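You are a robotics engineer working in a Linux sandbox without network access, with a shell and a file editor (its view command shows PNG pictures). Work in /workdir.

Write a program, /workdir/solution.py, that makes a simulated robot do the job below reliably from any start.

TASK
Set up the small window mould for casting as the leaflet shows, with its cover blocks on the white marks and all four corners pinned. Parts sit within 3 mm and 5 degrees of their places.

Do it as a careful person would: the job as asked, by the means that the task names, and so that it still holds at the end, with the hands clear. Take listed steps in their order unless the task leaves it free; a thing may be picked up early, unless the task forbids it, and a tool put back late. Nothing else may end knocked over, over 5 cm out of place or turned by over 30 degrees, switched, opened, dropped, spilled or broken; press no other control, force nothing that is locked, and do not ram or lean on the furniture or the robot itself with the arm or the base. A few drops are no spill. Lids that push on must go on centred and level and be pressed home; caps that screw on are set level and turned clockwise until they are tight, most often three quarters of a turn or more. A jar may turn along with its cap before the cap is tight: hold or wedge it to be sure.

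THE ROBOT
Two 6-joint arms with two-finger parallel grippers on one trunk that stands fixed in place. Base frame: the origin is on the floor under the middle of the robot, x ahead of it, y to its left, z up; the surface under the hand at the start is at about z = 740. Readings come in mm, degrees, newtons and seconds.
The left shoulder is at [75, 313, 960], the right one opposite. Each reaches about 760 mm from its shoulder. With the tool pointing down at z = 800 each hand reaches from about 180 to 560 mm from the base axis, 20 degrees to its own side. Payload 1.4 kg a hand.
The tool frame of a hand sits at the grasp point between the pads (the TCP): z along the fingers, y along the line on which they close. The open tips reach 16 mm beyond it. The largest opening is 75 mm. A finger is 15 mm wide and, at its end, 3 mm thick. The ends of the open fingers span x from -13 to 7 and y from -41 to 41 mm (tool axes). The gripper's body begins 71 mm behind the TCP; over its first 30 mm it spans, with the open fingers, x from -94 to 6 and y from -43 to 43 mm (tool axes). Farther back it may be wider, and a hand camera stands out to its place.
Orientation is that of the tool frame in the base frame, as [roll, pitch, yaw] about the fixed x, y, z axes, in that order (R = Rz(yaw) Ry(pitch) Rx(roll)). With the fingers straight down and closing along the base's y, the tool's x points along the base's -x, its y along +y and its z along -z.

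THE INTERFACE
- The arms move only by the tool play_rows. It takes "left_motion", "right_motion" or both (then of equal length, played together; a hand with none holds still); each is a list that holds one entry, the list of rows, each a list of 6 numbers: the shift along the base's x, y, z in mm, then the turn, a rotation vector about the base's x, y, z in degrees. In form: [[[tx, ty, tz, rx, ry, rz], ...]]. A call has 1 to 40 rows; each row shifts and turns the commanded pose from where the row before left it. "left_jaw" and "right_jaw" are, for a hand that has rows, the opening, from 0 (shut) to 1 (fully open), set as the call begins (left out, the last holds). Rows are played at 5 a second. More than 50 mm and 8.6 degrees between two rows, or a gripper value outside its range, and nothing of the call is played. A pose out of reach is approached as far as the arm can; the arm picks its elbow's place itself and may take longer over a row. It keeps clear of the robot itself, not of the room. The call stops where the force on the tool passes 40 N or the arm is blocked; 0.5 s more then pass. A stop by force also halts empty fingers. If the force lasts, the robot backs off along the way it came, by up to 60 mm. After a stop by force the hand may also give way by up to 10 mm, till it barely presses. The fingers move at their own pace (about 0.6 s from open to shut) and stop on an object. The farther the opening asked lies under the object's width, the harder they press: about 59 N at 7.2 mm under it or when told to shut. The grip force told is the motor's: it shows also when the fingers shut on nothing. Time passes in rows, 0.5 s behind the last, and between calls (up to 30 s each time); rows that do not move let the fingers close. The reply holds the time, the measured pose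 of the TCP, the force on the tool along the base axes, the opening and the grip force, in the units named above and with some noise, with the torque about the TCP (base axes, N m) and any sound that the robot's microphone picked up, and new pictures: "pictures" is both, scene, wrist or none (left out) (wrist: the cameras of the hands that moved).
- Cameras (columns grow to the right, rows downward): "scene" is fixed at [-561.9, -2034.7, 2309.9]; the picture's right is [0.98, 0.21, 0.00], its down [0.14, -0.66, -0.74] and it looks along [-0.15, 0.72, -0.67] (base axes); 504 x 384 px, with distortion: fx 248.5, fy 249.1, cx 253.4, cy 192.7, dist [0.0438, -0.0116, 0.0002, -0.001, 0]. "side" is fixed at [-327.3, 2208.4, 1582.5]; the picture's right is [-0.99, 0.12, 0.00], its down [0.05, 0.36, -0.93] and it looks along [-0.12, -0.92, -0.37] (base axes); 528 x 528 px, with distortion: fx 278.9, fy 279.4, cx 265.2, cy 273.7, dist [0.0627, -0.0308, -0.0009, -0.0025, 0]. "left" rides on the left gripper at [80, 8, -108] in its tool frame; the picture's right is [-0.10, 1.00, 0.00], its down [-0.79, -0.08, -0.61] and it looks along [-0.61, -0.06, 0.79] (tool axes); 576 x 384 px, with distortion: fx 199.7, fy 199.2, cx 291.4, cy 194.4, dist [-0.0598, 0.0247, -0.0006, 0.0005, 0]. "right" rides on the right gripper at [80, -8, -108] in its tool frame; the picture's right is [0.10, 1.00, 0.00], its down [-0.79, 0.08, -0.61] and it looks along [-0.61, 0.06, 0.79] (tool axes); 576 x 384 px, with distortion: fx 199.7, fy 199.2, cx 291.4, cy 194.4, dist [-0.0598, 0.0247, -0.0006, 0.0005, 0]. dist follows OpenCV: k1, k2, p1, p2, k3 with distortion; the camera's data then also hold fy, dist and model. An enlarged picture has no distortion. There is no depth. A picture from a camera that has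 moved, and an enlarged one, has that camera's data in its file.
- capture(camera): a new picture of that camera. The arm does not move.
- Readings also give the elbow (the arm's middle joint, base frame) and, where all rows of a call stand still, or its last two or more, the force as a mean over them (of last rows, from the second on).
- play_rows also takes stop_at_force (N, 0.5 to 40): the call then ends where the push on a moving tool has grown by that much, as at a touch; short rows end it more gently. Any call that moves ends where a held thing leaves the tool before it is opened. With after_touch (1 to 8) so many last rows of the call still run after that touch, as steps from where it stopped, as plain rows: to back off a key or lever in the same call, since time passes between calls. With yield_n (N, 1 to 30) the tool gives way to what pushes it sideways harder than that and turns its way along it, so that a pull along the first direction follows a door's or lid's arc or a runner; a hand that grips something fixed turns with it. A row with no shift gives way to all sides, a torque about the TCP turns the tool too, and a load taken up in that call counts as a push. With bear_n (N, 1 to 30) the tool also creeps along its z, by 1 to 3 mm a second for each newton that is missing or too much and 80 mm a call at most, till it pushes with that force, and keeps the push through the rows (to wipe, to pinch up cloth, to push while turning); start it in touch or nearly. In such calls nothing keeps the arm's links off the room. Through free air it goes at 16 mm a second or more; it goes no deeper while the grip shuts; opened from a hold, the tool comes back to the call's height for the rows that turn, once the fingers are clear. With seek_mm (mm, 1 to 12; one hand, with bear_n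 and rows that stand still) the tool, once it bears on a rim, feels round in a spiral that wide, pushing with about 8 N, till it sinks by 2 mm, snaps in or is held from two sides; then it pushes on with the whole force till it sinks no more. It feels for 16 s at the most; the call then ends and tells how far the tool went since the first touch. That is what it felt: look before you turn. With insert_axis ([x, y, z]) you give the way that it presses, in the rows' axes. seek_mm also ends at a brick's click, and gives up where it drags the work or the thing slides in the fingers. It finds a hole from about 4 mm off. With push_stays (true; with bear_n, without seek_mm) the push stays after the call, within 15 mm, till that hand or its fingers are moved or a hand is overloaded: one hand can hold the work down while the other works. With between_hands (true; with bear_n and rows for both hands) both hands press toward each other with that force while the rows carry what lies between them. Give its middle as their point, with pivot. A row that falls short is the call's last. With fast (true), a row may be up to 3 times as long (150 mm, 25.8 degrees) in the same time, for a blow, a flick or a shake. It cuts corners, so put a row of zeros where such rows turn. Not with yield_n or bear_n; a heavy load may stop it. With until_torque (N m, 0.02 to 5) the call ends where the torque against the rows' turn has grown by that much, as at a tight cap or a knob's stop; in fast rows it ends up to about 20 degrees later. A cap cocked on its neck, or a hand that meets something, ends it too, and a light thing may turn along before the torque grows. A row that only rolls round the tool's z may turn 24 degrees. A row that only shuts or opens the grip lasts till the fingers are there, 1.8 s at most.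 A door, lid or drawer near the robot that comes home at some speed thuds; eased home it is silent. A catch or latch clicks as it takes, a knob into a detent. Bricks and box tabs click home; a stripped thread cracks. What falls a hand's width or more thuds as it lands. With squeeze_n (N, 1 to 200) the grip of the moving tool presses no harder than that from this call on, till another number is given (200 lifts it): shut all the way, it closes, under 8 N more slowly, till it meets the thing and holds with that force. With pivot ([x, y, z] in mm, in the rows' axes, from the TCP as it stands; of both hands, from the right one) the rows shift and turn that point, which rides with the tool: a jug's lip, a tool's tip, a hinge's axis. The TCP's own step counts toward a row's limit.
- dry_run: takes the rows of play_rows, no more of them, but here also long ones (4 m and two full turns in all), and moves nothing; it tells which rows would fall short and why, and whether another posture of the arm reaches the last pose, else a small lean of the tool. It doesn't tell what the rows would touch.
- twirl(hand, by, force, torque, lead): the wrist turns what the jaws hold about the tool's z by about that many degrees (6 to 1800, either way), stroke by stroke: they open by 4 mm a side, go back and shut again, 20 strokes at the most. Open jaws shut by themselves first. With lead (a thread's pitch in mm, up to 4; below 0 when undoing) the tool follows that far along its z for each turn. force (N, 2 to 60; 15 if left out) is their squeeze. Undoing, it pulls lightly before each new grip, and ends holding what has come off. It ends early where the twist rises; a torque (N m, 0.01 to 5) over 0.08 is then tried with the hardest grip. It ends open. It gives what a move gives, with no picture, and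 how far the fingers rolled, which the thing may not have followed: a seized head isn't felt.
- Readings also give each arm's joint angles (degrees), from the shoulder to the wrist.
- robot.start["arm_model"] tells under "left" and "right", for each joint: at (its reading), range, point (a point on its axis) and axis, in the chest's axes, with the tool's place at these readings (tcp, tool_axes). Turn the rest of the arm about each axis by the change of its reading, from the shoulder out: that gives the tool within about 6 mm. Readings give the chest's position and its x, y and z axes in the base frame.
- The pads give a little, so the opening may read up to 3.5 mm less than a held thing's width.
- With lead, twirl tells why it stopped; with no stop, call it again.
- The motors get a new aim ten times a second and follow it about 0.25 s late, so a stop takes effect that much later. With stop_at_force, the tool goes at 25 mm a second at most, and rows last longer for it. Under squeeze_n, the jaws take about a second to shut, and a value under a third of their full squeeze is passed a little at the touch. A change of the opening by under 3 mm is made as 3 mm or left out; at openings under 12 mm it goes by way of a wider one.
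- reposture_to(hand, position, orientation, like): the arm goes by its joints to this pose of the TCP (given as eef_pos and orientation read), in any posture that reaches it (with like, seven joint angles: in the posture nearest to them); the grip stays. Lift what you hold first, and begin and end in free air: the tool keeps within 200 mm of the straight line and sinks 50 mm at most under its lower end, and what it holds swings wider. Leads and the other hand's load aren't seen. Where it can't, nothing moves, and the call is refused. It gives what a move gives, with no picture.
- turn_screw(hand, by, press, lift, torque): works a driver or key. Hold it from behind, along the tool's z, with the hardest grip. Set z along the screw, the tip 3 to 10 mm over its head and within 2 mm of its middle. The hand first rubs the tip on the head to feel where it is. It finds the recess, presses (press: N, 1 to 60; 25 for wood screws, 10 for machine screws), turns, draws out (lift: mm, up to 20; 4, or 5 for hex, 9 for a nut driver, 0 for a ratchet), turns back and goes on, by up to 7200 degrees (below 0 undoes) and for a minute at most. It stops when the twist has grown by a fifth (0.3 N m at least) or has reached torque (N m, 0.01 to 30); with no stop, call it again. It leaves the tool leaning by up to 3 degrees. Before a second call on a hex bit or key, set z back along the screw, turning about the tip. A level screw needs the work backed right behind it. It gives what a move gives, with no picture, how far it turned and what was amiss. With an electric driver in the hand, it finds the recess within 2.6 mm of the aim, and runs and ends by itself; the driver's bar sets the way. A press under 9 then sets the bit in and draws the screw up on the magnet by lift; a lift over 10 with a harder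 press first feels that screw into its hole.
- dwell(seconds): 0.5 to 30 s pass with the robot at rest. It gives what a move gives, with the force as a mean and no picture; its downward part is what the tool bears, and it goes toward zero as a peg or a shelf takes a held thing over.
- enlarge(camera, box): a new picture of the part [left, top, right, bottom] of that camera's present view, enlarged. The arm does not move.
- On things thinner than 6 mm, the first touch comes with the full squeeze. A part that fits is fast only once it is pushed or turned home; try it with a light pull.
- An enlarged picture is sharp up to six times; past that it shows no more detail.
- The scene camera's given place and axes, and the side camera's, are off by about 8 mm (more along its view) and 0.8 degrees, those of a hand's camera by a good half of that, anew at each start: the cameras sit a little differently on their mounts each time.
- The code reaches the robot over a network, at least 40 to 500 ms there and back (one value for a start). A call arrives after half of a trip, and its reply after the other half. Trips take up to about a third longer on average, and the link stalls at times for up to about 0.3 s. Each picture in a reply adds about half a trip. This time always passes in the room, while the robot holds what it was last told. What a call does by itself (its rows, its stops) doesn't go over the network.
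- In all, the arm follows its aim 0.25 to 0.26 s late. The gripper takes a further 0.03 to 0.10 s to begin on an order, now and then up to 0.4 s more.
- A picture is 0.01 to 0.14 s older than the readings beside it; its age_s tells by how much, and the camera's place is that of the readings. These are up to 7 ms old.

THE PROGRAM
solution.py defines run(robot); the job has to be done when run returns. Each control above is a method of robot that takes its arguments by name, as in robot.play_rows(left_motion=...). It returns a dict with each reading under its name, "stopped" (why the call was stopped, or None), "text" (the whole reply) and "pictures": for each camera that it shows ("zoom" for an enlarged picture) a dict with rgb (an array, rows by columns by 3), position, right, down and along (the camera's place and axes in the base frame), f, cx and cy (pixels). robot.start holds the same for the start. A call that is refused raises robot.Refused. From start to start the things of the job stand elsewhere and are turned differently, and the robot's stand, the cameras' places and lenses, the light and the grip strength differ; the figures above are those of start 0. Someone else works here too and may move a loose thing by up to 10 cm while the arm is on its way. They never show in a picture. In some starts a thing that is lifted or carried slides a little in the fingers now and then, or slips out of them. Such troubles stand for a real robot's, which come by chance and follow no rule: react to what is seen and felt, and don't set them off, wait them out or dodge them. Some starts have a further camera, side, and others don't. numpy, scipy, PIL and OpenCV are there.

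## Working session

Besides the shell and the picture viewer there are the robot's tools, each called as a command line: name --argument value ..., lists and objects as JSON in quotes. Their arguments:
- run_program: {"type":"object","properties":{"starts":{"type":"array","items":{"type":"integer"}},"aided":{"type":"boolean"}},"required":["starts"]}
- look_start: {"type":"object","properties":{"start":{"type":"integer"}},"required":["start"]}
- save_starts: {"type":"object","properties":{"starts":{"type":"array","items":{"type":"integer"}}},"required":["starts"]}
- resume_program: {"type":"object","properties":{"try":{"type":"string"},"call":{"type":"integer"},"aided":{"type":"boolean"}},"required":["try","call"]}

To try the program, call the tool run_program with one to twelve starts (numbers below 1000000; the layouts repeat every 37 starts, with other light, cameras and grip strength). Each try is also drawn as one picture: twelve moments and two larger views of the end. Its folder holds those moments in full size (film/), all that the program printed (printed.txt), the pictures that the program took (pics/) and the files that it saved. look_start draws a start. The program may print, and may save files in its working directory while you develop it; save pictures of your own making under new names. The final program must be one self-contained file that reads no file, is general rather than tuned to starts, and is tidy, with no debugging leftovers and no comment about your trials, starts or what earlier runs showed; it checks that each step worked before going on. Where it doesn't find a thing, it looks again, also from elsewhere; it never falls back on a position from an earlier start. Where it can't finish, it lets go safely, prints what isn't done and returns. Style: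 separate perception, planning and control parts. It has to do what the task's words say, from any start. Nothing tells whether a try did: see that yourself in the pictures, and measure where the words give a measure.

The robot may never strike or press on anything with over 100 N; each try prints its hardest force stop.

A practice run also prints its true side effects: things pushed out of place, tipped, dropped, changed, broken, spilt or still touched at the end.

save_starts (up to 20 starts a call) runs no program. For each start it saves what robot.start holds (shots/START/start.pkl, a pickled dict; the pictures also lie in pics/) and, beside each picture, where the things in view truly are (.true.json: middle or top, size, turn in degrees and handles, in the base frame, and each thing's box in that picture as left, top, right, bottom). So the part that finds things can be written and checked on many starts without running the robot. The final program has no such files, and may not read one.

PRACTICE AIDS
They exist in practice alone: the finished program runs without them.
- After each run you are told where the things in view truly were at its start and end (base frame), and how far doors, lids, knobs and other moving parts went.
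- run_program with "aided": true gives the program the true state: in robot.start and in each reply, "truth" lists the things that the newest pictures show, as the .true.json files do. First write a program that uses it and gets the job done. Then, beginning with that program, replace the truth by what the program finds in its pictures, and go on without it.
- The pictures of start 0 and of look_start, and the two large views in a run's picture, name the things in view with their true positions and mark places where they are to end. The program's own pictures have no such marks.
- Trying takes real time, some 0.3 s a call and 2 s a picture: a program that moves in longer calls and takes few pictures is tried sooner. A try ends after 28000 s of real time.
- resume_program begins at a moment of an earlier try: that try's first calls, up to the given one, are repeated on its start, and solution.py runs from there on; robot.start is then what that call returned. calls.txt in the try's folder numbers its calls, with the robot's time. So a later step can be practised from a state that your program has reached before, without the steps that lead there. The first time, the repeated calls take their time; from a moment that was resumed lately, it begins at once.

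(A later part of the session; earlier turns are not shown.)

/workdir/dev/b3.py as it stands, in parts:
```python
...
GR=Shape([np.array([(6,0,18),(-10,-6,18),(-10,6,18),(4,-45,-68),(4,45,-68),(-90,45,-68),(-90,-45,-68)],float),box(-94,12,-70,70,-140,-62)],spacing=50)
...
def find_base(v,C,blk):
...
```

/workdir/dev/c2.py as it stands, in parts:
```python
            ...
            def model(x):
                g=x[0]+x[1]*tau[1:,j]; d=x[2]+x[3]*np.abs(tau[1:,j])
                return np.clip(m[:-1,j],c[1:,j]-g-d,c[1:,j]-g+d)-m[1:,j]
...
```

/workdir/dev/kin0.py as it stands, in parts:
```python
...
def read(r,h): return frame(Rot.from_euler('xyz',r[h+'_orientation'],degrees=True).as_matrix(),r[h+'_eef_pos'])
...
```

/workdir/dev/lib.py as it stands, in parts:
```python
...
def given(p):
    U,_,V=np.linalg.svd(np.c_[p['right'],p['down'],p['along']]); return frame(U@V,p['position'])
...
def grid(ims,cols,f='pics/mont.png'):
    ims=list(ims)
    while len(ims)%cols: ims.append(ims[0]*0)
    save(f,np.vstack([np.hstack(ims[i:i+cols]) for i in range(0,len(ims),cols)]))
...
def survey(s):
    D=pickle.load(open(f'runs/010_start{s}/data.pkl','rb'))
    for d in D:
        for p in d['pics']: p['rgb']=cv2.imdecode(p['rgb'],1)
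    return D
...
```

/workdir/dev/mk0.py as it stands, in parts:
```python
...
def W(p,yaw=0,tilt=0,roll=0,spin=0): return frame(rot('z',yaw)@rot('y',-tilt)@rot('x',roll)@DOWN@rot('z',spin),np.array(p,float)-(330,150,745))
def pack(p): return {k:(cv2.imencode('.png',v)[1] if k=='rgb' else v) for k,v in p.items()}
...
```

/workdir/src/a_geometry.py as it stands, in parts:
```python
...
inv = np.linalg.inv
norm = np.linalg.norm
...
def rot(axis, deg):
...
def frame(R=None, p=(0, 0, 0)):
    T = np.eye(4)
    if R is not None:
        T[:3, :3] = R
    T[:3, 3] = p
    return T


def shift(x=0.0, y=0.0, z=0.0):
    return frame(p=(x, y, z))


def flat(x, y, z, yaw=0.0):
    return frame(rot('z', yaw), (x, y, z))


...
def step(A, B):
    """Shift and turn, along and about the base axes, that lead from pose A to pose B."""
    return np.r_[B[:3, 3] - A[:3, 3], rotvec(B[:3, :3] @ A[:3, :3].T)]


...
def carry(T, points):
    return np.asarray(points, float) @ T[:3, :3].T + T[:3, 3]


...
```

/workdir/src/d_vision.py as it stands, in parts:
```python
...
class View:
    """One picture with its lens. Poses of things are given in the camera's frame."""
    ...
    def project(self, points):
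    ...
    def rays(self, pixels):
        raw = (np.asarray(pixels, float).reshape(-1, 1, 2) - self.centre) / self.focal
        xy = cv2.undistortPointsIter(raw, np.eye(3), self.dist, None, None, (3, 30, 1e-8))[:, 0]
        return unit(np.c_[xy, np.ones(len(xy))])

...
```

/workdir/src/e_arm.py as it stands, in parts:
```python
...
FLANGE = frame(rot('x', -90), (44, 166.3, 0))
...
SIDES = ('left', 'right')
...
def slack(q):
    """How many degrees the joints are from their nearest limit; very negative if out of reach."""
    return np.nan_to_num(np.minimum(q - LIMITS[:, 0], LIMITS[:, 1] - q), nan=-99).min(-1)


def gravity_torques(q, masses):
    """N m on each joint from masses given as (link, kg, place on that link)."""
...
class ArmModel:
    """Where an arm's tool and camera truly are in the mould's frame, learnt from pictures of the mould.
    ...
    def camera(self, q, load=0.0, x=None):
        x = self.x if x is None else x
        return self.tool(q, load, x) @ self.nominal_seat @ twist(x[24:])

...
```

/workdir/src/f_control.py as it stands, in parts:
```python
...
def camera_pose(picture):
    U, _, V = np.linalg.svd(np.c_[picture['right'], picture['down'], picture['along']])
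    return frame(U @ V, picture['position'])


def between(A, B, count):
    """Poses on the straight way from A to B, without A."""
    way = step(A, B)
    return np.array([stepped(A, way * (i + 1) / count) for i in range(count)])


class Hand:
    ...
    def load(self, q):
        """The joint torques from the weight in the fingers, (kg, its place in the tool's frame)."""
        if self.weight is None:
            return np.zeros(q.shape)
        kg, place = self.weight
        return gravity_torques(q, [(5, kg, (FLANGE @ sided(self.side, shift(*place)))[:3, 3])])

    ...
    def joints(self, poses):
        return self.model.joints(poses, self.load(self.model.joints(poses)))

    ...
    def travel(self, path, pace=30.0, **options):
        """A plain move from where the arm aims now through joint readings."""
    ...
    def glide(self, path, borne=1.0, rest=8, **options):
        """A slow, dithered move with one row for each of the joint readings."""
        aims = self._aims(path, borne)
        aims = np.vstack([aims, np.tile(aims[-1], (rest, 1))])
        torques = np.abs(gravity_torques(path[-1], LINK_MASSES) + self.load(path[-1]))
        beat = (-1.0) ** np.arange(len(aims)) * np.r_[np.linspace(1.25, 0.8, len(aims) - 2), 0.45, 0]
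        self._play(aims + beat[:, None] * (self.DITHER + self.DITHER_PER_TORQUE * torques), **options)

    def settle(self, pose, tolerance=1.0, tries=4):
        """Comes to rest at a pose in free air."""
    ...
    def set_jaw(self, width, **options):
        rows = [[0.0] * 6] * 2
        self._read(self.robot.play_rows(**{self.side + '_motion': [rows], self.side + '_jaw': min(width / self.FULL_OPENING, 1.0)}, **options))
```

```bash
cd /workdir; cat runs/018_start0/log.txt
```

```text
vertical 25: 25.1 xy -1.2,0.2 r0.2 | 20: 22.9 xy 1.3,-0.4 r0.3 | 15: 18.9 xy 2.1,-0.1 r0.5 | 10: 18.4 xy 1.8,-0.1 r0.5
('in', -25) 25: 27.0 xy -1.0,-0.9 r0.2 | 20: 20.7 xy -0.1,0.4 r0.1 | 15: 20.4 xy 1.3,-0.5 r0.4 | 10: 20.3 xy 5.2,-0.8 r1.1
('in', -32) 25: 25.8 xy 1.3,-1.0 r0.2 | 20: 22.4 xy 1.8,-1.0 r0.2 | 15: 20.4 xy 3.0,-1.0 r0.3 | 10: 20.0 xy 1.8,-0.2 r1.4
('in', -38) 25: 27.4 xy 1.6,0.9 r0.1 | 20: 22.3 xy 3.9,-1.1 r0.4 | 15: 20.7 xy 4.2,-0.4 r0.6 | 10: 20.6 xy 3.8,-0.9 r0.5
('in', -44) 40: 34.7 xy -3.5,2.3 r0.8 | 35: 32.5 xy -0.3,1.7 r0.3 | 30: 32.1 xy 2.1,1.2 r0.3 | 25: 32.1 xy 1.5,0.3 r0.7
('in', -48) 40: 39.1 xy -1.1,0.3 r0.2 | 35: 39.0 xy 0.4,0.0 r0.2 | 30: 38.6 xy 2.4,0.4 r0.4
('out', 54) 25.0: 26.8 xy 0.4,1.3 r0.2 | 20.0: 21.5 xy -0.3,-0.3 r0.2 | 15.0: 18.1 xy 1.3,0.6 r0.4 | 10.0: 17.6 xy 2.8,1.5 r1.0
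('out', 58) 30.0: 29.6 xy -0.8,-1.5 r0.2 | 25.0: 26.0 xy 1.1,0.4 r0.1 | 20.0: 24.4 xy 2.0,0.5 r0.4 | 15.0: 24.1 xy 2.0,1.8 r0.5
('out', 64) 50.0: 49.8 xy 1.1,0.2 r0.2 | 45.0: 46.5 xy 1.3,-0.0 r0.2 | 40.0: 42.5 xy 0.9,-0.2 r0.3 | 35.0: 41.5 xy 2.1,-0.5 r0.6
('out', 70) 65.0: 66.5 xy 1.0,-1.0 r0.2 | 60.0: 61.0 xy -0.0,-1.2 r0.2 | 55.0: 56.0 xy 0.2,-0.8 r0.1 | 50.0: 58.1 xy 2.1,-0.1 r0.9
('far', 11) 50: 49.6 xy -0.1,0.2 r0.1 | 45: 46.9 xy -0.4,-0.0 r0.2 | 40: 44.9 xy -0.2,-1.1 r0.4 | 35: 44.6 xy 0.3,-1.3 r0.6
('far', 15) 50: 50.1 xy 0.1,0.6 r0.3 | 45: 45.2 xy 1.2,1.1 r0.5 | 40: 42.6 xy 1.0,-0.9 r0.2 | 35: 41.1 xy 0.9,-1.1 r0.5
('far', 20) 45: 46.4 xy 0.2,2.5 r0.3 | 40: 41.0 xy -0.9,0.7 r0.1 | 35: 38.2 xy 0.8,0.8 r0.4 | 30: 36.8 xy 1.6,-0.2 r0.3
('far', 25) 40: 42.3 xy 1.0,-0.0 r0.2 | 35: 36.1 xy 1.3,1.0 r0.3 | 30: 32.3 xy 1.0,0.3 r0.1 | 25: 31.6 xy 2.1,-0.1 r0.2
('far', 31) 35: 38.8 xy 1.6,1.6 r0.5 | 30: 32.1 xy 0.7,2.4 r0.3 | 25: 28.3 xy 0.8,2.1 r0.6 | 20: 24.2 xy 0.7,-0.7 r0.3
('far', 38) 35: 36.7 xy 0.5,0.9 r0.2 | 30: 31.7 xy 1.4,0.9 r0.5 | 25: 27.4 xy -0.0,0.4 r0.1 | 20: 24.2 xy 0.9,1.0 r0.3
('near', 10) 35: 36.5 xy 0.4,-0.2 r0.1 | 30: 31.4 xy 1.1,-0.4 r0.1 | 25: 30.2 xy 1.6,1.6 r0.6 | 20: 21.2 xy 1.5,0.2 r0.2
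('near', 13) 35: 37.5 xy 0.3,-0.1 r0.4 | 30: 30.2 xy 0.6,-0.0 r0.3 | 25: 27.7 xy 0.9,1.5 r0.5 | 20: 21.3 xy 0.9,1.0 r0.3
('near30', 16) 35: 35.4 xy 0.6,-1.3 r0.0 | 30: 30.6 xy -0.4,-0.5 r0.1 | 25: 26.6 xy 0.4,0.2 r0.4 | 20: 22.2 xy 0.7,0.3 r0.4
('near30', 20) 35: 36.6 xy -1.4,0.3 r0.1 | 30: 30.5 xy -0.9,0.4 r0.1 | 25: 28.4 xy 0.9,1.7 r0.6 | 20: 22.2 xy 0.7,0.2 r0.4
('near30', 25) 35: 38.7 xy 1.6,1.3 r0.4 | 30: 29.9 xy -0.6,1.1 r0.2 | 25: 26.9 xy 0.9,1.7 r0.2 | 20: 22.2 xy 0.5,2.5 r0.4
('side', 17) 35: 34.6 xy 0.2,0.5 r0.1 | 30: 31.3 xy 0.2,0.1 r0.4 | 25: 24.4 xy -1.9,-3.1 r0.5 | 20: 21.3 xy -1.3,-2.7 r0.4
('side', 20) 35: 33.5 xy -0.9,-0.6 r0.3 | 30: 31.2 xy 0.1,-0.4 r0.2 | 25: 26.1 xy -1.4,-0.4 r0.4 | 20: 21.4 xy 1.3,-0.8 r0.2
('side', 23) 35: 35.4 xy -0.4,2.1 r0.3 | 30: 29.8 xy 0.6,1.1 r0.5 | 25: 26.0 xy -0.5,0.6 r0.1 | 20: 21.8 xy 0.8,0.9 r0.4
('side', 26) 35: 37.4 xy 1.4,0.8 r0.4 | 30: 30.4 xy -0.6,0.4 r0.1 | 25: 25.1 xy -1.6,-1.8 r0.3 | 20: 23.1 xy 1.8,-0.1 r0.5
('side', 30) 35: 37.4 xy -0.6,-0.4 r0.1 | 30: 31.8 xy 0.1,-0.4 r0.1 | 25: 26.1 xy -0.8,-0.1 r0.1 | 20: 20.9 xy -0.3,1.1 r0.1
('side30', 25) 40: 40.7 xy 0.8,0.6 r0.1 | 35: 36.3 xy -0.8,0.4 r0.1 | 30: 31.4 xy 0.7,0.8 r0.3 | 25: 26.6 xy 0.4,-0.7 r0.3
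('side30', 32) 40: 41.6 xy -0.8,0.3 r0.1 | 35: 36.3 xy 0.4,1.0 r0.3 | 30: 30.4 xy -0.2,2.3 r0.1 | 25: 27.2 xy 0.1,1.0 r0.3
('side30', 39) 40: 40.2 xy 1.3,1.7 r0.2 | 35: 38.1 xy 1.2,1.4 r0.4 | 30: 32.6 xy 1.2,0.8 r0.2 | 25: 26.5 xy 1.3,0.1 r0.2
```

```bash
cd /workdir; export OMP_NUM_THREADS=1; cat > dev/e12.py <<'E'
def experiment(robot,H,data):
    def test(tag,h,p,yaw,tilt,jaw,squeeze,lift=70,spin=0):
        a=H[h]; T=lambda dz:W((p[0],p[1],p[2]+dz),yaw,tilt,0,spin)
        if slack(a.joints(T(0)))<0: print('no',tag,a.joints(T(0))); return
        a.travel(a.joints(T(130)),**{h+'_jaw':jaw/75}); a.travel(a.joints(T(lift))); a.settle(T(lift)); 
        qs=[]
        for k in range(3): a.glide(a.joints(T(lift))[None],rest=14); qs.append(a.q)
        free=np.mean(qs,0); f0=a.reply[h+'_wrist_force']
        a.glide(a.joints(between(T(lift),T(6),10))); a.settle(T(4)); a.glide(a.joints(between(T(4),T(0),3)),pictures='wrist')
        data.append((tag,'before',h,a.q,[pack(a.reply['pictures'][h])],a.reply.get('truth')))
        print(tag,'at',step(T(0),a.tool)); t=a.reply['t']
        a.set_jaw(0,squeeze_n=squeeze); print(' shut',a.opening,a.reply[h+'_gripper_force'],a.reply['t']-t,step(T(0),a.tool),a.reply['stopped'])
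        a.glide(a.joints(between(T(0),T(lift),14))); qs=[]
        for k in range(3): a.glide(a.joints(T(lift))[None],rest=14,**({'pictures':'wrist'} if k==2 else {})); qs.append(a.q)
        q=np.mean(qs,0); r=a.reply; unit_load=gravity_torques(q,[(5,1,FLANGE[:3,3])])
        print(' sag',q-free,'per kg',unit_load,'cart',step(T(lift),a.tool),'force',f0,r[h+'_wrist_force'],'open',a.opening,r[h+'_gripper_force'])
        z=robot.enlarge(camera=h,box=[144,60,432,252])
        data.append((tag,'held',h,a.q,[pack(r['pictures'][h]),pack(z['pictures']['zoom'])],r.get('truth')))
        print(' truth',[t for t in r['truth']+z['truth'] if tag in t['name'] and norm(np.array(t['centre'][:2])-p[:2])<25][:1])
        a.glide(a.joints(between(T(lift),T(-1),14))); print(' down',step(T(0),a.tool)); t=a.reply['t']
        a.set_jaw(jaw); print(' open',a.opening,a.reply['t']-t,a.reply['stopped']); a.glide(a.joints(between(T(0),T(60),8))); a.travel(a.joints(T(130)))
    test('block','right',(468,-134,760),119-90,10,40,20)
    test('bar','right',(265,-150,768),9,0,32,200)
    test('rod','right',(282,-262,768),9,0,28,200)
    H['right'].travel(H['right'].joints(W((250,-470,1000),-40)))
    test('long','left',(363+12*np.sin(np.radians(-4)),503-12,778),-4,0,26,200)
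    test('short','left',(326,393,780),6,0,46,200)
    test('frame','left',(613,76,763),-1,32,40,200)
    test('pin','left',(563-1,276+14,759),94-180,-33,34,20)
    test('pin','left',(405,652,759),60,48,34,20)
    print(H['left'].reply['text'])
E
python dev/mk0.py dev/e12.py && python -c "import solution; print('ok')"; python - <<'E'
import sys; sys.path.insert(0,'dev')
from lib import *
for x,y,yaw in((563,276,94),(405,652,-30)):
    T=flat(x,y,749,yaw+270)@frame(rot('y',90))@shift(0,0,-23); print(carry(T,[(0,0,0),(0,0,38)]))
E
```

```text
ok
[[540.06 274.4  749.  ]
 [577.96 277.05 749.  ]]
[[416.5  671.92 749.  ]
 [397.5  639.01 749.  ]]
```

```bash
cd /workdir; export OMP_NUM_THREADS=1; sed -i "s/test('pin','left',(563-1,276+14,759),94-180,-33,34,20)/test('pin','left',(574,277,760),4,25,34,20)/; s/test('pin','left',(405,652,759),60,48,34,20)/test('pin','left',(397.5-4,639-7,759),60,48,34,20)/" dev/e12.py; python dev/mk0.py dev/e12.py && python -c "import solution; print('ok')"
```

```text
ok
```

run_program --starts '[0]' --aided true

```text
start 0: the program ran to its end; ended at 589 s after 185 calls; force stops 0; side effects: none; picture: runs/019_start0/film.png
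truly, at the start (base frame, mm): cover block middle [469.0, -389.0, 748.0], turned -109.0 degrees; cover block middle [468.0, -134.0, 748.0], turned 119.0 degrees; cover block middle [503.0, -193.0, 748.0], turned 153.0 degrees; cover block middle [374.0, -412.0, 748.0], turned 154.0 degrees; short grille bar middle [259.0, -112.0, 762.0], turned 9.0 degrees; short grille bar middle [265.0, -150.0, 762.0], turned 9.0 degrees; short grille bar middle [271.0, -187.0, 762.0], turned 9.0 degrees; short grille bar middle [277.0, -225.0, 762.0], turned 9.0 degrees; ribbed rod middle [282.0, -262.0, 759.0], turned 9.0 degrees; ribbed rod middle [288.0, -300.0, 759.0], turned 9.0 degrees; core frame middle [613.0, 76.0, 749.0], turned -91.0 degrees; long mould wall middle [363.0, 503.0, 765.0], turned -4.0 degrees; long mould wall middle [369.0, 589.0, 765.0], turned 180.0 degrees; short mould wall middle [326.0, 393.0, 767.0], turned 6.0 degrees; short mould wall middle [320.0, 448.0, 767.0], turned 0.0 degrees; corner pin middle [405.0, 652.0, 749.0], turned -30.0 degrees
truly, at the end (base frame, mm): cover block middle [469.0, -389.0, 748.0], turned -109.0 degrees; cover block middle [467.0, -133.0, 748.0], turned 119.0 degrees; cover block middle [503.0, -193.0, 748.0], turned 153.0 degrees; cover block middle [374.0, -412.0, 748.0], turned 154.0 degrees; short grille bar middle [259.0, -112.0, 762.0], turned 9.0 degrees; short grille bar middle [264.0, -149.0, 762.0], turned 9.0 degrees; short grille bar middle [271.0, -187.0, 762.0], turned 9.0 degrees; short grille bar middle [277.0, -224.0, 762.0], turned 9.0 degrees; ribbed rod middle [277.0, -263.0, 759.0], turned 9.0 degrees; ribbed rod middle [288.0, -300.0, 759.0], turned 9.0 degrees; core frame middle [609.0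, 76.0, 749.0], turned -91.0 degrees; long mould wall middle [361.0, 485.0, 768.0], turned -3.0 degrees; long mould wall middle [381.0, 592.0, 753.0], turned 173.0 degrees; short mould wall middle [329.0, 395.0, 767.0], turned 6.0 degrees; short mould wall middle [320.0, 448.0, 767.0], turned 0.0 degrees; corner pin middle [651.0, 529.0, 749.0], turned 87.0 degrees
```

```bash
cd /workdir; cut -c1-260 runs/019_start0/log.txt | head -60; python - <<'E'
import sys; sys.path.insert(0,'dev')
from lib import *
D=pickle.load(open('runs/019_start0/data.pkl','rb'))
grid([cv2.imdecode(d[4][0]['rgb'],1) for d in D if d[1]=='held'],3)
E
```

```text
block at [-0.07 -0.61 -0.98 -0.08 -0.   -0.09]
 shut 19.8 16.0 2.3999999999999986 [-0.27 -0.71 -0.88 -0.08 -0.   -0.09] None
 sag [-0.1   0.36  0.01  0.04 -0.02 -0.06] per kg [ 0.    4.15  2.41  0.07 -0.02 -0.  ] cart [-1.91 -0.13 -1.02 -0.2   0.5   0.04] force [1.3, 0.7, 0.4] [-4.5, -0.8, -0.2] open 19.8 16.5
 truth [{'name': 'cover block', 'centre': [466.0, -133.0, 818.0], 'size': [20.0, 28.0, 17.0], 'yaw': 119.0, 'tilt': 1, 'foot_top_z': [810.0, 827.0]}]
 down [-0.96  0.39 -0.35 -0.04  0.27 -0.06]
 open 39.5 1.2000000000000028 None
bar at [ 0.09 -0.63  0.25 -0.   -0.15 -0.02]
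 shut 11.0 58.8 1.3000000000000114 [ 0.18 -0.92  0.36 -0.   -0.15 -0.02] None
 sag [-0.03  0.34  0.17 -0.7   0.06 -0.07] per kg [ 0.    2.32  1.74 -0.32  0.17 -0.01] cart [ 0.4  -0.94 -1.32 -0.05 -0.29 -0.02] force [-0.8, -0.1, 0.1] [-0.2, -0.7, -1.1] open 11.0 58.5
 truth [{'name': 'short grille bar', 'centre': [266.0, -150.0, 830.0], 'size': [200.0, 12.0, 12.0], 'yaw': 9.0, 'tilt': 0, 'foot_top_z': [824.0, 836.0]}]
 down [-1.66 -0.56  0.46 -0.26 -0.02 -0.02]
 open 32.3 1.1999999999999886 None
rod at [ 0.15 -0.62  0.11 -0.09 -0.03 -0.17]
 shut 4.9 59.1 1.299999999999983 [ 0.35 -1.92 -0.07 -0.5  -0.04 -0.17] None
 sag [ 0.06  0.09 -0.05 -0.75  0.13 -0.  ] per kg [ 0.    2.06  1.69 -0.33  0.   -0.01] cart [ 2.89  0.13 -1.38 -0.04 -0.56  0.04] force [0.0, -0.8, -1.0] [0.8, -0.7, -1.2] open 4.9 58.8
 truth [{'name': 'ribbed rod', 'centre': [286.0, -261.0, 826.0], 'size': [270.0, 6.0, 6.0], 'yaw': 9.0, 'tilt': 14, 'foot_top_z': [789.0, 862.0]}]
 down [-5.15 -1.42  2.39 -0.21  1.19  0.32]
 open 27.7 1.200000000000017 None
long at [ 1.33 -0.48  1.05  0.08 -0.12  0.2 ]
 shut 2.7 59.0 1.1999999999999886 [ 1.14 -0.37  1.05  0.17 -0.02  0.09] None
 sag [-0.03  1.39  1.22 -1.56 -0.9   0.01] per kg [ 0.    3.29  1.98 -0.25 -0.25  0.03] cart [ -0.38  -3.46 -12.42  -1.15   0.37  -0.  ] force [-1.2, -1.4, -0.6] [1.1, -0.1, -5.6] open 2.7 58.6
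 truth [{'name': 'long mould wall', 'centre': [363.0, 498.0, 819.0], 'size': [352.0, 27.0, 50.0], 'yaw': -4.0, 'tilt': 1, 'foot_top_z': [794.0, 845.0]}]
 down [-0.49 -2.2   1.38 -0.54  0.02  0.1 ]
 open 25.8 1.2000000000000455 None
short at [ 1.4   0.64  0.7   0.12 -0.22 -0.14]
 shut 25.1 59.2 1.3000000000000114 [ 1.5   0.14  0.61 -0.08 -0.27 -0.14] None
 sag [ 0.02  0.97  0.62 -1.16 -0.09 -0.32] per kg [ 0.    2.57  1.86 -0.27 -0.11  0.02] cart [-0.13  0.11 -7.35 -0.12  0.33 -0.25] force [-1.0, -0.3, -0.4] [1.4, -0.4, -5.0] open 24.7 59.0
 truth [{'name': 'short mould wall', 'centre': [326.0, 393.0, 827.0], 'size': [279.0, 26.0, 53.0], 'yaw': 6.0, 'tilt': 1, 'foot_top_z': [800.0, 854.0]}]
 down [ 3.44  0.34  0.57 -0.05 -0.77 -0.13]
 open 45.6 1.400000000000034 None
frame at [-3.08 -2.23 -1.2   0.06  0.1  -0.1 ]
 shut 15.6 58.9 1.3000000000000114 [-2.9  -1.16 -0.65  0.22  0.12  0.01] None
 sag [ 0.01  2.16  0.66  1.62 -0.43  0.11] per kg [ 0.    5.55  3.3   0.87 -0.17 -0.03] cart [-13.82   3.01 -23.5    1.19   3.71  -0.29] force [4.9, -2.5, 0.3] [-0.4, 1.0, -4.2] open 15.6 59.1
 truth [{'name': 'core frame', 'centre': [600.0, 81.0, 794.0], 'size': [220.0, 145.0, 18.0], 'yaw': -91.0, 'tilt': 4, 'foot_top_z': [779.0, 809.0]}]
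 down [-6.4   0.13 -1.16  0.44  1.07 -0.08]
 open 39.5 1.1999999999999886 None
pin at [-0.67 -0.54  0.17  0.04  0.07  0.08]
 shut 16.7 17.8 2.3000000000000114 [-0.46 -0.73  0.27  0.03  0.06 -0.02] None
 sag [ 0.2  -0.23  0.44 -0.1   0.21  0.18] per kg [ 0.    4.85  3.11  0.79 -0.04 -0.02] cart [-1.87 -1.   -2.48  0.12  0.49  0.07] force [3.5, -0.7, -0.2] [-0.9, 0.0, -2.2] open 16.7 17.6
 truth [{'name': 'corner pin', 'centre': [562.0, 276.0, 816.0], 'size': [18.0, 18.0, 46.0], 'yaw': 94.0, 'tilt': 92, 'foot_top_z': [805.0, 826.0]}]
 down [ 0.63 -0.35  1.98 -0.09 -0.17  0.09]
 open 33.8 1.1999999999999886 None
pin at [ 5.82  9.04 12.74  1.94 -2.45  0.33]
 shut 0.8 0.0 2.7999999999999545 [ 4.48  6.45  9.19  1.29 -1.73  0.14] None
 sag [ 0.3   1.33  1.32  3.46 -1.12 -0.43] per kg [ 0.    4.28  3.14  1.41 -0.19 -0.03] cart [-13.39 -18.3  -26.15  -4.59   4.2   -1.61] force [-0.2, -0.2, 0.1] [-0.4, -1.4, -0.8] open 0.8 0.1
 truth []
 down [-1.71 13.64 11.24  2.53 -0.34  1.21]
 open 33.4 1.6000000000000227 None
t: 589.1
left_eef_pos: [378.4, 627.5, 873.3]
left_orientation: [-174.9, 47.1, -110.7]
left_wrist_force: [-0.4, 0.8, -1.8]
left_moment: [0.04, -0.01, 0.02]
left_opening: 33.4
left_gripper_force: 0.1
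left_joint angles: [-42.3, 18.8, 0.0, 118.6, -2.9, 104.6, 18.7]
left_elbow: [138.0, 371.1, 1210.1]
right_eef_pos: [247.5, -477.5, 994.1]
right_orientation: [178.8, 1.5, 146.4]
right_wrist_force: [0.4, -0.6, 0.0]
```

View /workdir/pics/mont.png

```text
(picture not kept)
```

```bash
cd /workdir; export OMP_NUM_THREADS=1; cat > dev/e13.py <<'E'
def experiment(robot,H,data):
    def zoom(cam,P,k):
        p=robot.start['pictures'][cam]; v=View(p); u=v.project(carry(inv(camera_pose(p)),P)); w,h=v.width/k,v.height/k
        z=robot.enlarge(camera=cam,box=[int(u[0]-w/2),int(u[1]-h/2),int(u[0]+w/2),int(u[1]+h/2)]); data.append((cam,None,pack(z['pictures']['zoom'])))
    zoom('scene',np.array([100.,0,900]),5); zoom('side',np.array([100.,0,900]),5)
    for h,p,yaw,tilt in (('right',(260,-250,900),0,-35),('right',(300,-120,880),100,-0),('right',(280,-430,880),-70,0),('right',(300,-100,860),110,40),('right',(280,-470,860),-120,40),
                         ('left',(260,250,900),0,-35),('left',(300,100,900),-120,35),('left',(280,480,900),120,35)):
        a=H[h]; q=a.joints(W(p,yaw,tilt)); print(h,p,q)
        if slack(q)<0: continue
        a.travel(a.joints(W((350,p[1],1000),0,0))); a.travel(q,pictures='wrist'); data.append((h,a.model.camera(a.q),pack(a.reply['pictures'][h])))
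        a.travel(a.joints(W((350,300 if h=='left' else -300,1000),0,0)))
E
python dev/mk0.py dev/e13.py && python -c "import solution; print('ok')"
```

```text
ok
```

run_program --starts '[0]' --aided true

```text
start 0: the program ran to its end; ended at 94 s after 28 calls; force stops 0; side effects: none; picture: runs/020_start0/film.png
truly, at the start (base frame, mm): cover block middle [469.0, -389.0, 748.0], turned -109.0 degrees; cover block middle [468.0, -134.0, 748.0], turned 119.0 degrees; cover block middle [503.0, -193.0, 748.0], turned 153.0 degrees; cover block middle [374.0, -412.0, 748.0], turned 154.0 degrees; short grille bar middle [259.0, -112.0, 762.0], turned 9.0 degrees; short grille bar middle [265.0, -150.0, 762.0], turned 9.0 degrees; short grille bar middle [271.0, -187.0, 762.0], turned 9.0 degrees; short grille bar middle [277.0, -225.0, 762.0], turned 9.0 degrees; ribbed rod middle [282.0, -262.0, 759.0], turned 9.0 degrees; ribbed rod middle [288.0, -300.0, 759.0], turned 9.0 degrees; core frame middle [613.0, 76.0, 749.0], turned -91.0 degrees; long mould wall middle [363.0, 503.0, 765.0], turned -4.0 degrees; long mould wall middle [369.0, 589.0, 765.0], turned 180.0 degrees; short mould wall middle [326.0, 393.0, 767.0], turned 6.0 degrees; short mould wall middle [320.0, 448.0, 767.0], turned 0.0 degrees; corner pin middle [405.0, 652.0, 749.0], turned -30.0 degrees
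truly, at the end (base frame, mm): cover block middle [469.0, -389.0, 748.0], turned -109.0 degrees; cover block middle [468.0, -134.0, 748.0], turned 119.0 degrees; cover block middle [503.0, -193.0, 748.0], turned 153.0 degrees; cover block middle [374.0, -412.0, 748.0], turned 154.0 degrees; short grille bar middle [259.0, -112.0, 762.0], turned 9.0 degrees; short grille bar middle [265.0, -150.0, 762.0], turned 9.0 degrees; short grille bar middle [271.0, -187.0, 762.0], turned 9.0 degrees; short grille bar middle [277.0, -225.0, 762.0], turned 9.0 degrees; ribbed rod middle [282.0, -262.0, 759.0], turned 9.0 degrees; ribbed rod middle [288.0, -300.0, 759.0], turned 9.0 degrees; core frame middle [613.0, 76.0, 749.0], turned -91.0 degrees; long mould wall middle [363.0, 503.0, 765.0], turned -4.0 degrees; long mould wall middle [369.0, 589.0, 765.0], turned 180.0 degrees; short mould wall middle [326.0, 393.0, 767.0], turned 6.0 degrees; short mould wall middle [320.0, 448.0, 767.0], turned 0.0 degrees; corner pin middle [405.0, 652.0, 749.0], turned -30.0 degrees
```

```bash
cd /workdir; cat runs/020_start0/log.txt; python - <<'E'
import sys; sys.path.insert(0,'dev')
from lib import *
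D=pickle.load(open('runs/020_start0/data.pkl','rb'))
def fit(im):
    o=np.zeros((528,576,3),np.uint8); o[:im.shape[0],:im.shape[1]]=im; return o
ims=[cv2.imdecode(d[2]['rgb'],1) for d in D]
grid([fit(i) for i in ims[:2]],2,'pics/m0.png'); grid(ims[2:],3)
E
```

```text
right (260, -250, 900) [  8.87  29.34 102.74  80.88  83.28   0.47]
right (300, -120, 880) [ 44.86  14.28 111.44  52.06  88.52 -61.64]
right (280, -430, 880) [-37.11   8.09 120.21  50.46  88.49  26.68]
right (300, -100, 860) [ 27.14  10.35 124.51  36.94  48.89 -87.03]
right (280, -470, 860) [-23.14  10.09 125.65  48.79 127.93  92.71]
left (260, 250, 900) [  9.39  26.82 106.01  78.31  87.15  15.49]
left (300, 100, 900) [ 30.84   7.56 115.78  52.3   56.52 -81.46]
left (280, 480, 900) [-28.57   2.11 121.49  52.72 128.29  99.37]
```

View /workdir/pics/m0.png

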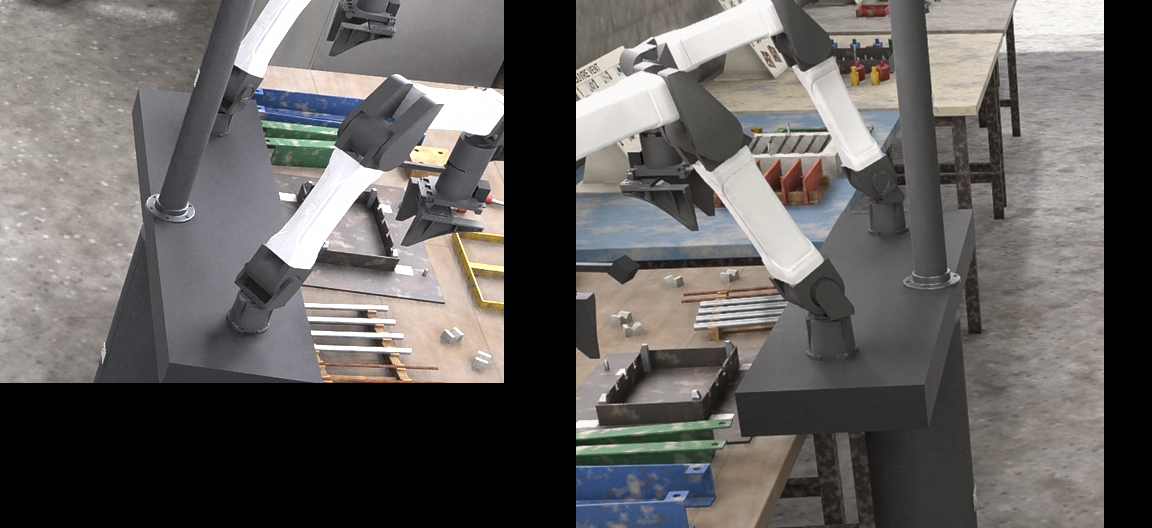

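View /workdir/pics/mont.png

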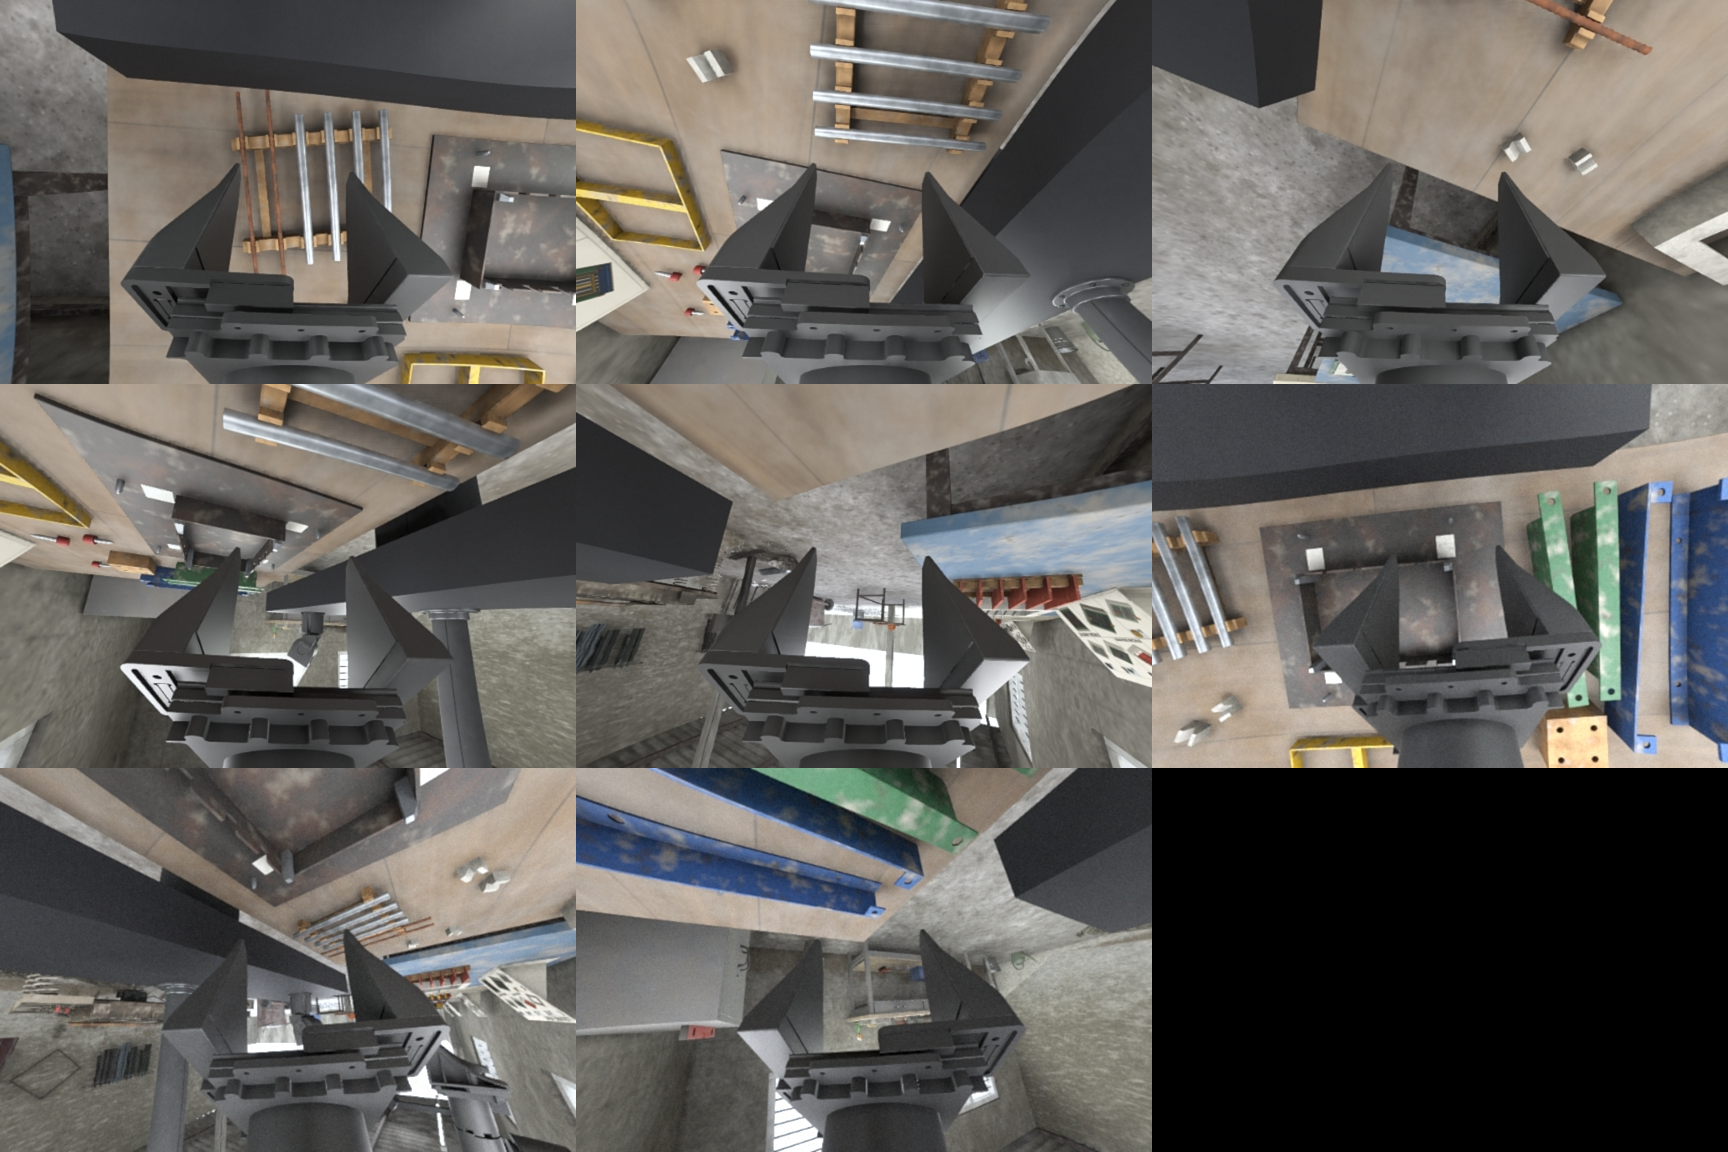

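```bash
cd /workdir; export OMP_NUM_THREADS=1; python - <<'E'
import sys; sys.path.insert(0,'dev')
from lib import *
D=pickle.load(open('runs/020_start0/data.pkl','rb'))[2:]
M=pickle.load(open('dev/m0.pkl','rb'))
def tri(obs):
    A=np.zeros((3,3));b=np.zeros(3)
    for i,u in obs:
        h,C,p=D[i]; p=dict(p,rgb=cv2.imdecode(p['rgb'],1)); d=C[:3,:3]@View(p).rays([u])[0]; P=np.eye(3)-np.outer(d,d); A+=P; b+=P@C[:3,3]
    x=np.linalg.solve(A,b); m=ArmModel(h,np.eye(4)); m.x,m.robot_place=M[h]
    print('world',x+(330,150,745),'in arm base',carry(inv(m.stand),x))
tri([(0,(127,77)),(2,(162,91)),(4,(154,116))]); tri([(0,(58,31)),(2,(107,107)),(4,(142,186))])
tri([(5,(439,84)),(7,(420,72))]); tri([(5,(497,43)),(7,(441,129))])
# table corners
tri([(2,(146,122)),(4,(196,114))]); tri([(7,(288,173)),(5,(575,47))][:1]+[(7,(288,173))][:0]+[(5,(575,47))]) if 0 else 0
for i,u in((2,(146,122)),(4,(196,114)),(7,(288,173)),(0,(108,200)),(7,(0,140)),(5,(575,47))):
    h,C,p=D[i]; p=dict(p,rgb=cv2.imdecode(p['rgb'],1)); d=C[:3,:3]@View(p).rays([u])[0]; print(i,u,C[:3,3]+d*(-5-C[2,3])/d[2])
E
```

```text
world [ 159.37 -436.97  797.54] in arm base [ 151.29 -432.81  795.12]
world [ 157.74 -438.98  857.87] in arm base [ 149.68 -435.58  855.43]
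world [165.03 430.08 796.31] in arm base [144.98 431.27 798.42]
world [162.02 432.3  857.54] in arm base [143.17 433.26 859.7 ]
world [ 121.42 -501.07  746.18] in arm base [ 113.07 -496.1   742.97]
2 (146, 122) [-211.45 -657.17   -5.  ]
4 (196, 114) [-217.27 -654.35   -5.  ]
7 (288, 173) [-203.32  641.85   -5.  ]
0 (108, 200) [ -23.57 -655.4    -5.  ]
7 (0, 140) [288.09 644.94  -5.  ]
5 (575, 47) [-210.16  488.81   -5.  ]
```

```bash
cd /workdir; export OMP_NUM_THREADS=1; cat > dev/c7.py <<'E'
import sys; sys.path.insert(0,'dev')
from b3 import *
L={}
for s in range(37):
    st=pickle.load(open(f'shots/{s}/start.pkl','rb')); seen={}
    for f in glob.glob(f'shots/{s}/pics/*.true.json'):
        for t in json.load(open(f))['things']: seen[(t['name'],tuple(t['centre']))]=t
    base=None
    if s in SURVEYED:
        for d in survey(s):
            for tr in [d['r'].get('truth',[])]+d.get('truth',[]):
                for t in (tr if isinstance(tr,list) else [tr]): seen[t['name'],tuple(t['centre'])]=t
        base=[t['centre'][:2] for t in seen.values() if t['name']=='mould pallet'][0]
    res=[]
    if base is None:
        for h in SIDES:
            p=st['pictures'][h]; C=given(p); b=find_base(View(p),C,[(GR,inv(C)@read(st,h),3)])
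            if b and b[0]>.6: res.append(b[1][:2,3])
        if res: base=(np.round((np.mean(res,0)-(30,0))/50)*50+(30,0)).tolist()
    cnt={}
    for t in seen.values(): cnt[t['name']]=cnt.get(t['name'],0)+1
    L[s]=(base,list(seen.values()))
    fr=[t['centre'][:2] for t in seen.values() if t['name']=='core frame']
    print(s,base,np.round(res).tolist(),'frame',fr,'pins',cnt.get('corner pin'),'blocks',cnt.get('cover block'),'n',len(seen))
pickle.dump(L,open('dev/layouts.pkl','wb'))
E
python dev/c7.py
```

```text
0 [330.0, 150.0] [] frame [[613.0, 76.0]] pins 4 blocks 4 n 23
1 [430.0, 0.0] [] frame [[695.0, -17.0]] pins 4 blocks 4 n 22
2 [280.0, 100.0] [[270.0, 107.0], [332.0, 98.0]] frame [[591.0, 191.0]] pins 1 blocks 4 n 16Traceback (most recent call last):
  File "/workdir/dev/c7.py", line 13, in <module>
    base=[t['centre'][:2] for t in seen.values() if t['name']=='mould pallet'][0]
         ~~~~~~~~~~~~~~~~~~~~~~~~~~~~~~~~~~~~~~~~~~~~~~~~~~~~~~~~~~~~~~~~~~~~~^^^
IndexError: list index out of range
```

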